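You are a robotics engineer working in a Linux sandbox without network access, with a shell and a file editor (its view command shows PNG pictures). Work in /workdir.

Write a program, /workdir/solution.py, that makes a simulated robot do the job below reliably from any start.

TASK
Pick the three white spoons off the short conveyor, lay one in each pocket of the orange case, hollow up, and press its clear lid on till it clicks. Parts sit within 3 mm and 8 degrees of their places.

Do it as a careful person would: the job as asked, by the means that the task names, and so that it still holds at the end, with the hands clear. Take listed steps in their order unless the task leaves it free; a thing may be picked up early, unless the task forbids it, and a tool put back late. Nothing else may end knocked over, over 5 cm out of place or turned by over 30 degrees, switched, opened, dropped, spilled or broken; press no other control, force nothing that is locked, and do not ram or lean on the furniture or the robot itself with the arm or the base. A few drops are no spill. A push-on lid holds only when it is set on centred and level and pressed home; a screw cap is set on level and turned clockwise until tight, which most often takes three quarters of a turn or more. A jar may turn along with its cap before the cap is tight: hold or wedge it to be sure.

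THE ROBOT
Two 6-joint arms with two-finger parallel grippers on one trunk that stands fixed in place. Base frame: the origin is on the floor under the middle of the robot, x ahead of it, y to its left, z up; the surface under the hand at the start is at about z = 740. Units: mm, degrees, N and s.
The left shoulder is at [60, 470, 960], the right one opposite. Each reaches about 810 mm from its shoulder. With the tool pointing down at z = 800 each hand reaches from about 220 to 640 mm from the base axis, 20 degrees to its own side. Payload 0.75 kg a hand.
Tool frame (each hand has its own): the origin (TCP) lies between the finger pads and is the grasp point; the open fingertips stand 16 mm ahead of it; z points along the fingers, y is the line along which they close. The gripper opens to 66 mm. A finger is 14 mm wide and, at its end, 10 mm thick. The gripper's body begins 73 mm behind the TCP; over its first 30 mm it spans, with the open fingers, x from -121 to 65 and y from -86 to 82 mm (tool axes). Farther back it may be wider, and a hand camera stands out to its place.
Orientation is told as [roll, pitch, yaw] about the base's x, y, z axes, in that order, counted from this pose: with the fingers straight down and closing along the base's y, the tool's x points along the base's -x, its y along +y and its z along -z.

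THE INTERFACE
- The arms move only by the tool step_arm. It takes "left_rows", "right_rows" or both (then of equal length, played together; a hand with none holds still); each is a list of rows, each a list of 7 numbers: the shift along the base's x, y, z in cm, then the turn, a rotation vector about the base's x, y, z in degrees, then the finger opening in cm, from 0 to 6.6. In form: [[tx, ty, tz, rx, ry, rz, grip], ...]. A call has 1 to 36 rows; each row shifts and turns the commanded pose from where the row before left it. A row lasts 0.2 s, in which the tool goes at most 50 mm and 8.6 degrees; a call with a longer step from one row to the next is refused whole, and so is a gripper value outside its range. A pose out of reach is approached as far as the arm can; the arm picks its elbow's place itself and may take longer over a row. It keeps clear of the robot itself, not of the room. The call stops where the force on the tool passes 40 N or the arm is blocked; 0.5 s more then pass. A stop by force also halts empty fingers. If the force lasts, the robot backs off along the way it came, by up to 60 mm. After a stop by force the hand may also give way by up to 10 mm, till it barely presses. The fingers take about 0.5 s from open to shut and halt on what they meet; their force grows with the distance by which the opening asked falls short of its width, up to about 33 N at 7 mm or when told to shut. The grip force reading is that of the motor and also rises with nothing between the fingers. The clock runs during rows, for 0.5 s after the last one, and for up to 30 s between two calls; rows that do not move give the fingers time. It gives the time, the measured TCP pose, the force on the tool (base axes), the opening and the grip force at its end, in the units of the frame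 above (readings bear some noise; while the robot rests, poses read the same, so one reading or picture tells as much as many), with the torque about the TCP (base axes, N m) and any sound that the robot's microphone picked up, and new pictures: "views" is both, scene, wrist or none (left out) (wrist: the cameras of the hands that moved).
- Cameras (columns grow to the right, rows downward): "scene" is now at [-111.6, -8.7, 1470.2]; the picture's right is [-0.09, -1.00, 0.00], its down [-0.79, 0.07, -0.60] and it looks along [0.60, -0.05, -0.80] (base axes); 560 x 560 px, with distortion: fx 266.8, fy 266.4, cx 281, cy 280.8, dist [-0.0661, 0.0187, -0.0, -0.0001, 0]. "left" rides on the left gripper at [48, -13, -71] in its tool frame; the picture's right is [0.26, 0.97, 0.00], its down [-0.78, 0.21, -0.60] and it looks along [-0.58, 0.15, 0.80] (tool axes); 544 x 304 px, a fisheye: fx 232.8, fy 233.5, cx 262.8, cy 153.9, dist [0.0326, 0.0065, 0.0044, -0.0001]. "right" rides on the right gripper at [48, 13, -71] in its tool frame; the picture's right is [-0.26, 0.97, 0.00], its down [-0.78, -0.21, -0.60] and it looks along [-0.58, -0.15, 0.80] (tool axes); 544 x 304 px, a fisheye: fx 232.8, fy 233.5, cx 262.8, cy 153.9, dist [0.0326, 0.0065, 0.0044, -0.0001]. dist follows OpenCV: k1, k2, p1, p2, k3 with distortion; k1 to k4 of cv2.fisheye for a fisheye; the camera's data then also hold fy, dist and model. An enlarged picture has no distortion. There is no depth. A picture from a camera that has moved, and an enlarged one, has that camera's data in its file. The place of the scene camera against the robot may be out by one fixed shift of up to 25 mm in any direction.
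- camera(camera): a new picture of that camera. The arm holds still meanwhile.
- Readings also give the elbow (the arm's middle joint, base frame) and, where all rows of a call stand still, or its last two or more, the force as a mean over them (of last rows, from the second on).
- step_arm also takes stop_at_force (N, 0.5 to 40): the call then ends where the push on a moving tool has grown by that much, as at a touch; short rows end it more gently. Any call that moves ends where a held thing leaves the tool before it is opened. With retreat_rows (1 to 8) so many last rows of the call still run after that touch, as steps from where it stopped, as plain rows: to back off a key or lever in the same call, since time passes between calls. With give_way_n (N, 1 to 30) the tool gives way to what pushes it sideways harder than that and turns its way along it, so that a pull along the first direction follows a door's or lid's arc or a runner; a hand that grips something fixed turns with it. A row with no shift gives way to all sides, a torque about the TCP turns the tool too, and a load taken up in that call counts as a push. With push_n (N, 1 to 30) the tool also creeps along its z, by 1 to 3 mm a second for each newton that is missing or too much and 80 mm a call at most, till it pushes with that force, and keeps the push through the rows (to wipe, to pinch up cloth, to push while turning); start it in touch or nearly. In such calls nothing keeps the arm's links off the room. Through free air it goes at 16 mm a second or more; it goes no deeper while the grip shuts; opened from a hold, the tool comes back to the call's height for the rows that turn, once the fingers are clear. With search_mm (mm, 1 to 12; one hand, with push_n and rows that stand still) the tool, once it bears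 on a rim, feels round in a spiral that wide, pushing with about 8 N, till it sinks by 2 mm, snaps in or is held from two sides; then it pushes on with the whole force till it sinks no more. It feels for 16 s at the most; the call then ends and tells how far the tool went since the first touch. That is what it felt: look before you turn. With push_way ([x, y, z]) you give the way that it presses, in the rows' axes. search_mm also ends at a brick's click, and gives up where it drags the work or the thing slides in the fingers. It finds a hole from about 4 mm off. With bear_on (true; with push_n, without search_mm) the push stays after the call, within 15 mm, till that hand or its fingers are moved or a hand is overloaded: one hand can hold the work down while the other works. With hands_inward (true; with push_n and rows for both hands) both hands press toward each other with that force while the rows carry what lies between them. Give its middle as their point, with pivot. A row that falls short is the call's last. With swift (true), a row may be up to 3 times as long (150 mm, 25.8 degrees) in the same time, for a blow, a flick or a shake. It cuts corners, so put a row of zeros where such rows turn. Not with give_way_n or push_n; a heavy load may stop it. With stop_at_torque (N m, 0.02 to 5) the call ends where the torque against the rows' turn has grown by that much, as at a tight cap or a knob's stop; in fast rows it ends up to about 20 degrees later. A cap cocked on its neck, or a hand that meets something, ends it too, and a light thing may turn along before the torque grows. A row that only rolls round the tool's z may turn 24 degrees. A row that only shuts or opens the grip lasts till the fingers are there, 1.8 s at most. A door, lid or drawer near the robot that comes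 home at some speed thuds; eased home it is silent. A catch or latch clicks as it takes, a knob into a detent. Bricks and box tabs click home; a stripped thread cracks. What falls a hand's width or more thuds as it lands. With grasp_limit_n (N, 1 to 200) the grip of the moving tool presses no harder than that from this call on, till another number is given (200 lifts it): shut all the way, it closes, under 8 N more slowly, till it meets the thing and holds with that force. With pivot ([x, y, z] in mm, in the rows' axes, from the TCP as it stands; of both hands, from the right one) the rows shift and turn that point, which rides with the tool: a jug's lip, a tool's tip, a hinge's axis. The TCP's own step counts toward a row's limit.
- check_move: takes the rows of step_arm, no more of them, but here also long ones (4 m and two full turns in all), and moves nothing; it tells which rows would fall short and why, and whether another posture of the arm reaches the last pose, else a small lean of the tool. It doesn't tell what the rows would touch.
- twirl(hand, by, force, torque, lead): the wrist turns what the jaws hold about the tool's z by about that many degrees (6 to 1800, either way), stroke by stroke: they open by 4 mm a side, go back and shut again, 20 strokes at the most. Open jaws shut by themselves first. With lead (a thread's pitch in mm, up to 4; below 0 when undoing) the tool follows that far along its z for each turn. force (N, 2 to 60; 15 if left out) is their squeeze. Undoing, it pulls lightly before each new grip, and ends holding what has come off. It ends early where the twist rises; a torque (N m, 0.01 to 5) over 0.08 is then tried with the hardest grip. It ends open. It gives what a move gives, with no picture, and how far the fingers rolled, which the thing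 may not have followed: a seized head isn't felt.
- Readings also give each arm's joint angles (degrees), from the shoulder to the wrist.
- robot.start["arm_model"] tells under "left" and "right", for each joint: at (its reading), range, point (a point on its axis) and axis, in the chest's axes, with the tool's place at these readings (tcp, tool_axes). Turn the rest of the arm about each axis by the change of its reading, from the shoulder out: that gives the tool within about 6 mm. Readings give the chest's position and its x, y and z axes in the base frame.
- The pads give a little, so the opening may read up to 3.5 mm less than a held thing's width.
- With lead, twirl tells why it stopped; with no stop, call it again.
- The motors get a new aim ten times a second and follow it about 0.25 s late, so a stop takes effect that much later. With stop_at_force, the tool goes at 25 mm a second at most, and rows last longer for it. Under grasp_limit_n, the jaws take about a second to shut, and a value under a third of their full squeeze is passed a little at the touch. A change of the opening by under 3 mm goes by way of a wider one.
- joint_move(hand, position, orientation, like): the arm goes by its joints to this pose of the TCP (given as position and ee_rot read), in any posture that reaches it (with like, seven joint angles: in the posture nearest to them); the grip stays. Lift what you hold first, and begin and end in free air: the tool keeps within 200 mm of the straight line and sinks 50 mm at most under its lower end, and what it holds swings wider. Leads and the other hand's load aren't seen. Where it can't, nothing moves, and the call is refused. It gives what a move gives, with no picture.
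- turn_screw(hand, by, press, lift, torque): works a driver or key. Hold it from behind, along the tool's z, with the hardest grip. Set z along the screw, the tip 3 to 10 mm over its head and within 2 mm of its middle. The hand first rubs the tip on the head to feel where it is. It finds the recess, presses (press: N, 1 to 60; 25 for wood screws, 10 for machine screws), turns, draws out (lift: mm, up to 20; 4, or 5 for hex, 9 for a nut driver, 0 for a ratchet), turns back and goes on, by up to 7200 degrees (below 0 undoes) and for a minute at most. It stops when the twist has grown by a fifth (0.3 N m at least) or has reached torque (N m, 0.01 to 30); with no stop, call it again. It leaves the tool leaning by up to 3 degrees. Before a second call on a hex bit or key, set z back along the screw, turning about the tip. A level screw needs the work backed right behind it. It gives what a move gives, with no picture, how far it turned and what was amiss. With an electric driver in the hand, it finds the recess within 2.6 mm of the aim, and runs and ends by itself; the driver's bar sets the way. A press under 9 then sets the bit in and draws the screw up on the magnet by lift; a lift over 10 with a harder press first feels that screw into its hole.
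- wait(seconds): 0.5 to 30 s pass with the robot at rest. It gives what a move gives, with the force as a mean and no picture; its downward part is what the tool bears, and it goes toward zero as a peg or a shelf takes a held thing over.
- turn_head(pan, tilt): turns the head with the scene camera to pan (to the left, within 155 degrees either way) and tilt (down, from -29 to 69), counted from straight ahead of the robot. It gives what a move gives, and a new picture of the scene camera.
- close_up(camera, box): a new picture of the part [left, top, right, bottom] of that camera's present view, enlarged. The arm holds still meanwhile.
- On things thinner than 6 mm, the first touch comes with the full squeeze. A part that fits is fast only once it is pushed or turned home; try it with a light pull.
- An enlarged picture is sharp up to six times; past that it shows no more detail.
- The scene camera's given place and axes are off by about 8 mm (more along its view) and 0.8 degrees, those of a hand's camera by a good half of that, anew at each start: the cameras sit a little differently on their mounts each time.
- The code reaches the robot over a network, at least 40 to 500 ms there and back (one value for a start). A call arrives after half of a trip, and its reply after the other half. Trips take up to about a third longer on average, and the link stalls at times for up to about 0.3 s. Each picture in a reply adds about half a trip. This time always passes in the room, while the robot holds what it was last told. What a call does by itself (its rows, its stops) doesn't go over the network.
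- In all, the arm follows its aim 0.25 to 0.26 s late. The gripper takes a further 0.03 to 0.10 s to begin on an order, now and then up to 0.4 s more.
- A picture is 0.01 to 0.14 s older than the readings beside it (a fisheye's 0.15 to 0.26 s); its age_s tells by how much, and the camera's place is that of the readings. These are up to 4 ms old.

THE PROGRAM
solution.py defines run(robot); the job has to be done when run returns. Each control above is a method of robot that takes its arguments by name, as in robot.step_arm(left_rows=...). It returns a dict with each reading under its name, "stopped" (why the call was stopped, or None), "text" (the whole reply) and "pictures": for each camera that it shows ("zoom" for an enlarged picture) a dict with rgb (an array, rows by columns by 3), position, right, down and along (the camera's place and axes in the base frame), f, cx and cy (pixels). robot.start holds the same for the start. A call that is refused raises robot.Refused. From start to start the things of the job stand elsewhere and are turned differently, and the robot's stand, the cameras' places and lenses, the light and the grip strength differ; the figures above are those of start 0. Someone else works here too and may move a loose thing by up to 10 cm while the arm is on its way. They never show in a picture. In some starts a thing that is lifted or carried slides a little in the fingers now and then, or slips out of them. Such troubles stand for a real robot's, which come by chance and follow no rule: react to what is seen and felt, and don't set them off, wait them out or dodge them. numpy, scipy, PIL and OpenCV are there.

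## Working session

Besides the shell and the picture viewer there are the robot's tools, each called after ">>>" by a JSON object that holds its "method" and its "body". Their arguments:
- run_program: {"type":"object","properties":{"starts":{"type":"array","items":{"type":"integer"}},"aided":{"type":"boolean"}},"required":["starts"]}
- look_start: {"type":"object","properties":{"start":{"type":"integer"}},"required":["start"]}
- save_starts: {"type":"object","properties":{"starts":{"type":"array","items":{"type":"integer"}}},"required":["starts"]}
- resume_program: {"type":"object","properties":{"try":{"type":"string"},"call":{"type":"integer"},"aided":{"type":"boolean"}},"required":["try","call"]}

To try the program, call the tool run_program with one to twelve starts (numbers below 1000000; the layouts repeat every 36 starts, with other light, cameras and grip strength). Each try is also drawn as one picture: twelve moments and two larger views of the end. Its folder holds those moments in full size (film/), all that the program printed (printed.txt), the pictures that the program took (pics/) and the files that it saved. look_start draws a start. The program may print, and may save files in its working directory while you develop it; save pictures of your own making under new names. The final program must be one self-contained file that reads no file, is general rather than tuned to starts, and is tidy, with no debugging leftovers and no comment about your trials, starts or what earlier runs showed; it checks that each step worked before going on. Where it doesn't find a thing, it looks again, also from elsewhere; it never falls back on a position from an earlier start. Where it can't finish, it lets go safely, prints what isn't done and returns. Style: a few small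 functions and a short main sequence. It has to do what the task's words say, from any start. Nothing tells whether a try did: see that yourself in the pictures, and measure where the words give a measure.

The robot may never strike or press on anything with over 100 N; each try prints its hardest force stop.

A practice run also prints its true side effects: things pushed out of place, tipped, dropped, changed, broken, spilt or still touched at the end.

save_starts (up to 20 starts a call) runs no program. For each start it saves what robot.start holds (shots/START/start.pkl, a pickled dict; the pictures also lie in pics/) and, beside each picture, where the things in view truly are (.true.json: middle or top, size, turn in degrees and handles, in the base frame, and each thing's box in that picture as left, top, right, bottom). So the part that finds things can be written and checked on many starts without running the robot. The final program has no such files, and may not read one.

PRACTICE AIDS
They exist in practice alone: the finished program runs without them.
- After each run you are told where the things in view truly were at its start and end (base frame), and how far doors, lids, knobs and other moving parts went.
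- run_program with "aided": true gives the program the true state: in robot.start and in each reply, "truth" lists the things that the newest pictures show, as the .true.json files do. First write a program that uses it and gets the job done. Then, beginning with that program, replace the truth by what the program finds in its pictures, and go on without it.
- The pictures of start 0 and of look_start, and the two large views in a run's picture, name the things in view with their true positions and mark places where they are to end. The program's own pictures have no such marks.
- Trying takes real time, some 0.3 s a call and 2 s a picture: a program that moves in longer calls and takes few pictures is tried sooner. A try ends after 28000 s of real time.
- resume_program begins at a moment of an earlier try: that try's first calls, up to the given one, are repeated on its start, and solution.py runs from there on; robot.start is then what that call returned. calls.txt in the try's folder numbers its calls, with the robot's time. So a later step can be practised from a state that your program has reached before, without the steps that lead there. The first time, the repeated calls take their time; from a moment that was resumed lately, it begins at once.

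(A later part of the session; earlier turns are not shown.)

>>> {"method": "run_program", "body": {"starts": [50,61,37,65,67,68,71,72,73,74,75,76], "aided": true}}

```text
start 50: the program ran to its end; ended at 572 s after 275 calls; force stops 0; side effects: none; picture: runs/028_start50/film.png
truly, at the start (base frame, mm): spoon case middle [360.0, 139.0, 750.0], turned -69.0 degrees; long spoon middle [514.0, 183.0, 814.0], turned 45.0 degrees; long spoon middle [537.0, -12.0, 814.0], turned -112.0 degrees; long spoon middle [493.0, -126.0, 814.0], turned -178.0 degrees; case lid middle [345.0, -172.0, 757.0], turned -118.0 degrees; long scorched spoon middle [500.0, -200.0, 814.0], turned -160.0 degrees; long scorched spoon middle [505.0, 95.0, 814.0], turned 38.0 degrees
truly, at the end (base frame, mm): spoon case middle [337.0, 136.0, 750.0], turned -77.0 degrees; long spoon middle [324.0, 194.0, 758.0], turned 13.0 degrees; long spoon middle [351.0, 78.0, 758.0], turned 13.0 degrees; long spoon middle [338.0, 135.0, 758.0], turned 13.0 degrees; case lid middle [337.0, 136.0, 771.0], turned -77.0 degrees; door lever middle [672.0, 661.0, 1021.0], turned to -0.0 degrees (shut 0.0, open 40.0); long scorched spoon middle [500.0, -200.0, 814.0], turned -160.0 degrees
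truly, parts that move: door lever turns from 0 (shut) to 40 (open) degrees: -0 at the start, -0 to -0 on the way, -0 at the end
Done: th 2 setbacks

start 61: the program ran to its end; ended at 342 s after 162 calls; force stops 0; side effects: none; picture: runs/028_start61/film.png
truly, at the start (base frame, mm): spoon case middle [344.0, 144.0, 750.0], turned 87.0 degrees; long spoon middle [473.0, 246.0, 814.0], turned -164.0 degrees; long spoon middle [489.0, -29.0, 814.0], turned -111.0 degrees; long spoon middle [502.0, -126.0, 814.0], turned -155.0 degrees; case lid middle [329.0, -132.0, 757.0], turned -80.0 degrees; long scorched spoon middle [505.0, 95.0, 814.0], turned 38.0 degrees; long scorched spoon middle [500.0, -200.0, 814.0], turned -160.0 degrees
truly, at the end (base frame, mm): spoon case middle [339.0, 150.0, 750.0], turned 87.0 degrees; long spoon middle [342.0, 210.0, 758.0], turned 177.0 degrees; long spoon middle [336.0, 88.0, 758.0], turned 178.0 degrees; long spoon middle [339.0, 149.0, 758.0], turned 176.0 degrees; case lid middle [339.0, 150.0, 771.0], turned -93.0 degrees; door lever middle [672.0, 661.0, 1021.0], turned to -0.0 degrees (shut 0.0, open 40.0); long scorched spoon middle [500.0, -200.0, 814.0], turned -160.0 degrees
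truly, parts that move: door lever turns from 0 (shut) to 40 (open) degrees: -0 at the start, -0 to -0 on the way, -0 at the end
Done: th 1 setbacks

start 37: the program ran to its end; ended at 304 s after 146 calls; force stops 0; side effects: none; picture: runs/028_start37/film.png
truly, at the start (base frame, mm): spoon case middle [325.0, 54.0, 750.0], turned 75.0 degrees; long spoon middle [504.0, 137.0, 814.0], turned -62.0 degrees; long spoon middle [481.0, -85.0, 814.0], turned 162.0 degrees; long spoon middle [519.0, -179.0, 814.0], turned 132.0 degrees; case lid middle [341.0, -258.0, 757.0], turned 95.0 degrees; long scorched spoon middle [505.0, -5.0, 814.0], turned 38.0 degrees; long scorched spoon middle [500.0, -300.0, 814.0], turned -160.0 degrees
truly, at the end (base frame, mm): spoon case middle [323.0, 58.0, 750.0], turned 74.0 degrees; long spoon middle [338.0, 117.0, 758.0], turned 168.0 degrees; long spoon middle [307.0, 0.0, 758.0], turned 165.0 degrees; long spoon middle [323.0, 57.0, 758.0], turned 165.0 degrees; case lid middle [323.0, 58.0, 771.0], turned 75.0 degrees; long scorched spoon middle [500.0, -300.0, 814.0], turned -160.0 degrees; door lever middle [672.0, 561.0, 1021.0], turned to -0.0 degrees (shut 0.0, open 40.0)
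truly, parts that move: door lever turns from 0 (shut) to 40 (open) degrees: -0 at the start, -0 to -0 on the way, -0 at the end
Done: th 0 setbacks

start 65: the program ran to its end; ended at 1167 s after 483 calls; force stops 1, the hardest at 40 N; side effects: sample case is still touched; trial spoon0 is still touched; picture: runs/028_start65/film.png
truly, at the start (base frame, mm): spoon case middle [332.0, 282.0, 750.0], turned -109.0 degrees; long spoon middle [486.0, 332.0, 814.0], turned -95.0 degrees; long spoon middle [486.0, 85.0, 814.0], turned 44.0 degrees; long spoon middle [466.0, -14.0, 814.0], turned -91.0 degrees; case lid middle [354.0, 49.0, 757.0], turned -70.0 degrees; long scorched spoon middle [505.0, 195.0, 814.0], turned 38.0 degrees
truly, at the end (base frame, mm): spoon case middle [331.0, 499.0, 985.0], turned 6.0 degrees; long spoon middle [162.0, 373.0, 837.0], turned -114.0 degrees; long spoon middle [472.0, 131.0, 814.0], turned -176.0 degrees; long spoon middle [466.0, -14.0, 814.0], turned -91.0 degrees; case lid middle [357.0, 9.0, 757.0], turned -74.0 degrees; long scorched spoon middle [505.0, 195.0, 814.0], turned 38.0 degrees; door lever middle [672.0, 761.0, 1021.0], turned to -0.0 degrees (shut 0.0, open 40.0)
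truly, parts that move: door lever turns from 0 (shut) to 40 (open) degrees: -0 at the start, -0 to -0 on the way, -0 at the end
Not done 26 setbacks

start 67: the program ran to its end; ended at 481 s after 201 calls; force stops 0; side effects: none; picture: runs/028_start67/film.png
truly, at the start (base frame, mm): spoon case middle [336.0, 213.0, 750.0], turned 72.0 degrees; long spoon middle [520.0, 205.0, 814.0], turned -108.0 degrees; long spoon middle [503.0, 3.0, 814.0], turned 26.0 degrees; long spoon middle [497.0, -98.0, 814.0], turned -111.0 degrees; case lid middle [370.0, -85.0, 757.0], turned -113.0 degrees; long scorched spoon middle [505.0, 95.0, 814.0], turned 38.0 degrees; long scorched spoon middle [500.0, -200.0, 814.0], turned -160.0 degrees
truly, at the end (base frame, mm): spoon case middle [332.0, 219.0, 750.0], turned 73.0 degrees; long spoon middle [351.0, 276.0, 758.0], turned 162.0 degrees; long spoon middle [313.0, 162.0, 758.0], turned 163.0 degrees; long spoon middle [331.0, 219.0, 758.0], turned 163.0 degrees; case lid middle [332.0, 219.0, 771.0], turned -107.0 degrees; door lever middle [672.0, 661.0, 1021.0], turned to -0.0 degrees (shut 0.0, open 40.0); long scorched spoon middle [500.0, -200.0, 814.0], turned -160.0 degrees
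truly, parts that move: door lever turns from 0 (shut) to 40 (open) degrees: -0 at the start, -0 to -0 on the way, -0 at the end
Done: th 0 setbacks

start 68: the program ran to its end; ended at 402 s after 179 calls; force stops 0; side effects: none; picture: runs/028_start68/film.png
truly, at the start (base frame, mm): spoon case middle [352.0, 167.0, 750.0], turned -73.0 degrees; long spoon middle [501.0, 242.0, 814.0], turned 106.0 degrees; long spoon middle [502.0, 69.0, 814.0], turned 163.0 degrees; long spoon middle [496.0, -15.0, 814.0], turned -81.0 degrees; case lid middle [328.0, -142.0, 757.0], turned -102.0 degrees; long scorched spoon middle [505.0, 145.0, 814.0], turned 38.0 degrees; long scorched spoon middle [500.0, -150.0, 814.0], turned -160.0 degrees
truly, at the end (base frame, mm): spoon case middle [336.0, 168.0, 750.0], turned -77.0 degrees; long spoon middle [323.0, 228.0, 758.0], turned 13.0 degrees; long spoon middle [337.0, 168.0, 758.0], turned 13.0 degrees; long spoon middle [349.0, 110.0, 758.0], turned 12.0 degrees; case lid middle [336.0, 168.0, 771.0], turned -77.0 degrees; door lever middle [672.0, 712.0, 1021.0], turned to -0.0 degrees (shut 0.0, open 40.0); long scorched spoon middle [500.0, -150.0, 814.0], turned -160.0 degrees; long scorched spoon middle [505.0, 145.0, 814.0], turned 38.0 degrees
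truly, parts that move: door lever turns from 0 (shut) to 40 (open) degrees: -0 at the start, -0 to -0 on the way, -0 at the end
Done: th 0 setbacks

start 71: the program ran to its end; ended at 557 s after 261 calls; force stops 0; side effects: none; picture: runs/028_start71/film.png
truly, at the start (base frame, mm): spoon case middle [382.0, 140.0, 750.0], turned 67.0 degrees; long spoon middle [568.0, 163.0, 814.0], turned 147.0 degrees; long spoon middle [536.0, -47.0, 814.0], turned 157.0 degrees; long spoon middle [550.0, -158.0, 814.0], turned -114.0 degrees; case lid middle [420.0, -181.0, 757.0], turned -108.0 degrees; long scorched spoon middle [550.0, -250.0, 814.0], turned -160.0 degrees; long scorched spoon middle [555.0, 45.0, 814.0], turned 38.0 degrees
truly, at the end (base frame, mm): spoon case middle [370.0, 149.0, 750.0], turned 71.0 degrees; long spoon middle [390.0, 206.0, 758.0], turned 161.0 degrees; long spoon middle [351.0, 91.0, 758.0], turned 161.0 degrees; long spoon middle [370.0, 148.0, 758.0], turned 160.0 degrees; case lid middle [370.0, 149.0, 771.0], turned -109.0 degrees; long scorched spoon middle [550.0, -250.0, 814.0], turned -160.0 degrees; door lever middle [722.0, 611.0, 1021.0], turned to -0.0 degrees (shut 0.0, open 40.0)
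truly, parts that move: door lever turns from 0 (shut) to 40 (open) degrees: -0 at the start, -0 to -0 on the way, -0 at the end
Done: th 2 setbacks

start 72: the program ran to its end; ended at 591 s after 247 calls; force stops 0; side effects: none; picture: runs/028_start72/film.png
truly, at the start (base frame, mm): spoon case middle [417.0, 81.0, 750.0], turned 116.0 degrees; long spoon middle [556.0, 189.0, 814.0], turned -52.0 degrees; long spoon middle [550.0, -5.0, 814.0], turned 162.0 degrees; long spoon middle [525.0, -105.0, 814.0], turned -65.0 degrees; case lid middle [398.0, -163.0, 757.0], turned -105.0 degrees; long scorched spoon middle [550.0, -200.0, 814.0], turned -160.0 degrees; long scorched spoon middle [555.0, 95.0, 814.0], turned 38.0 degrees
truly, at the end (base frame, mm): spoon case middle [362.0, 70.0, 750.0], turned 107.0 degrees; long spoon middle [345.0, 127.0, 758.0], turned -163.0 degrees; long spoon middle [362.0, 71.0, 758.0], turned -163.0 degrees; long spoon middle [380.0, 14.0, 758.0], turned -162.0 degrees; case lid middle [362.0, 70.0, 771.0], turned 107.0 degrees; door lever middle [722.0, 661.0, 1021.0], turned to -0.0 degrees (shut 0.0, open 40.0); long scorched spoon middle [550.0, -200.0, 814.0], turned -160.0 degrees
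truly, parts that move: door lever turns from 0 (shut) to 40 (open) degrees: -0 at the start, -0 to -0 on the way, -0 at the end
Done: th 4 setbacks

start 73: the program ran to its end; ended at 304 s after 138 calls; force stops 0; side effects: none; picture: runs/028_start73/film.png
truly, at the start (base frame, mm): spoon case middle [325.0, 54.0, 750.0], turned 75.0 degrees; long spoon middle [504.0, 137.0, 814.0], turned -62.0 degrees; long spoon middle [481.0, -85.0, 814.0], turned 162.0 degrees; long spoon middle [519.0, -179.0, 814.0], turned 132.0 degrees; case lid middle [341.0, -258.0, 757.0], turned 95.0 degrees; long scorched spoon middle [500.0, -300.0, 814.0], turned -160.0 degrees; long scorched spoon middle [505.0, -5.0, 814.0], turned 38.0 degrees
truly, at the end (base frame, mm): spoon case middle [318.0, 58.0, 750.0], turned 75.0 degrees; long spoon middle [333.0, 117.0, 758.0], turned 165.0 degrees; long spoon middle [302.0, -1.0, 758.0], turned 165.0 degrees; long spoon middle [317.0, 57.0, 758.0], turned 165.0 degrees; case lid middle [318.0, 58.0, 771.0], turned 75.0 degrees; long scorched spoon middle [500.0, -300.0, 814.0], turned -160.0 degrees; door lever middle [672.0, 561.0, 1021.0], turned to -0.0 degrees (shut 0.0, open 40.0)
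truly, parts that move: door lever turns from 0 (shut) to 40 (open) degrees: -0 at the start, -0 to -0 on the way, -0 at the end
Done: th 0 setbacks

start 74: the program ran to its end; ended at 398 s after 181 calls; force stops 0; side effects: none; picture: runs/028_start74/film.png
truly, at the start (base frame, mm): spoon case middle [395.0, 132.0, 750.0], turned -78.0 degrees; long spoon middle [505.0, 223.0, 814.0], turned 130.0 degrees; long spoon middle [536.0, -11.0, 814.0], turned -14.0 degrees; long spoon middle [542.0, -93.0, 814.0], turned -66.0 degrees; case lid middle [403.0, -108.0, 757.0], turned -90.0 degrees; long scorched spoon middle [555.0, 95.0, 814.0], turned 38.0 degrees; long scorched spoon middle [550.0, -200.0, 814.0], turned -160.0 degrees
truly, at the end (base frame, mm): spoon case middle [388.0, 136.0, 750.0], turned -77.0 degrees; long spoon middle [377.0, 194.0, 758.0], turned 12.0 degrees; long spoon middle [388.0, 135.0, 758.0], turned 13.0 degrees; long spoon middle [403.0, 77.0, 758.0], turned 13.0 degrees; case lid middle [388.0, 136.0, 771.0], turned -77.0 degrees; long scorched spoon middle [550.0, -200.0, 814.0], turned -160.0 degrees; door lever middle [722.0, 661.0, 1021.0], turned to -0.0 degrees (shut 0.0, open 40.0)
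truly, parts that move: door lever turns from 0 (shut) to 40 (open) degrees: -0 at the start, -0 to -0 on the way, -0 at the end
Done: th 1 setbacks

start 75: the program ran to its end; ended at 448 s after 177 calls; force stops 0; side effects: none; picture: runs/028_start75/film.png
truly, at the start (base frame, mm): spoon case middle [386.0, 166.0, 750.0], turned -91.0 degrees; long spoon middle [532.0, 363.0, 814.0], turned -51.0 degrees; long spoon middle [544.0, 109.0, 814.0], turned -83.0 degrees; long spoon middle [554.0, 24.0, 814.0], turned 162.0 degrees; case lid middle [373.0, -141.0, 757.0], turned 90.0 degrees; long scorched spoon middle [550.0, -100.0, 814.0], turned -160.0 degrees; long scorched spoon middle [555.0, 195.0, 814.0], turned 38.0 degrees
truly, at the end (base frame, mm): spoon case middle [382.0, 169.0, 750.0], turned -91.0 degrees; long spoon middle [385.0, 229.0, 758.0], turned 0.0 degrees; long spoon middle [383.0, 168.0, 758.0], turned -2.0 degrees; long spoon middle [380.0, 108.0, 758.0], turned -3.0 degrees; case lid middle [382.0, 169.0, 771.0], turned 89.0 degrees; long scorched spoon middle [555.0, 195.0, 814.0], turned 38.0 degrees
Done: th 0 setbacks

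start 76: the program ran to its end; ended at 537 s after 250 calls; force stops 0; side effects: none; picture: runs/028_start76/film.png
truly, at the start (base frame, mm): spoon case middle [307.0, 74.0, 750.0], turned -95.0 degrees; long spoon middle [426.0, 172.0, 814.0], turned -106.0 degrees; long spoon middle [436.0, -61.0, 814.0], turned 93.0 degrees; long spoon middle [403.0, -168.0, 814.0], turned -11.0 degrees; case lid middle [303.0, -222.0, 757.0], turned -103.0 degrees; long scorched spoon middle [450.0, -250.0, 814.0], turned -160.0 degrees; long scorched spoon middle [455.0, 45.0, 814.0], turned 38.0 degrees
truly, at the end (base frame, mm): spoon case middle [301.0, 80.0, 750.0], turned -96.0 degrees; long spoon middle [308.0, 139.0, 758.0], turned -7.0 degrees; long spoon middle [301.0, 80.0, 758.0], turned -6.0 degrees; long spoon middle [296.0, 21.0, 758.0], turned -5.0 degrees; case lid middle [301.0, 80.0, 771.0], turned -96.0 degrees; door lever middle [622.0, 612.0, 1021.0], turned to -0.0 degrees (shut 0.0, open 40.0); long scorched spoon middle [450.0, -250.0, 814.0], turned -160.0 degrees
truly, parts that move: door lever turns from 0 (shut) to 40 (open) degrees: -0 at the start, -0 to -0 on the way, -0 at the end
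Done: th 2 setbacks
```

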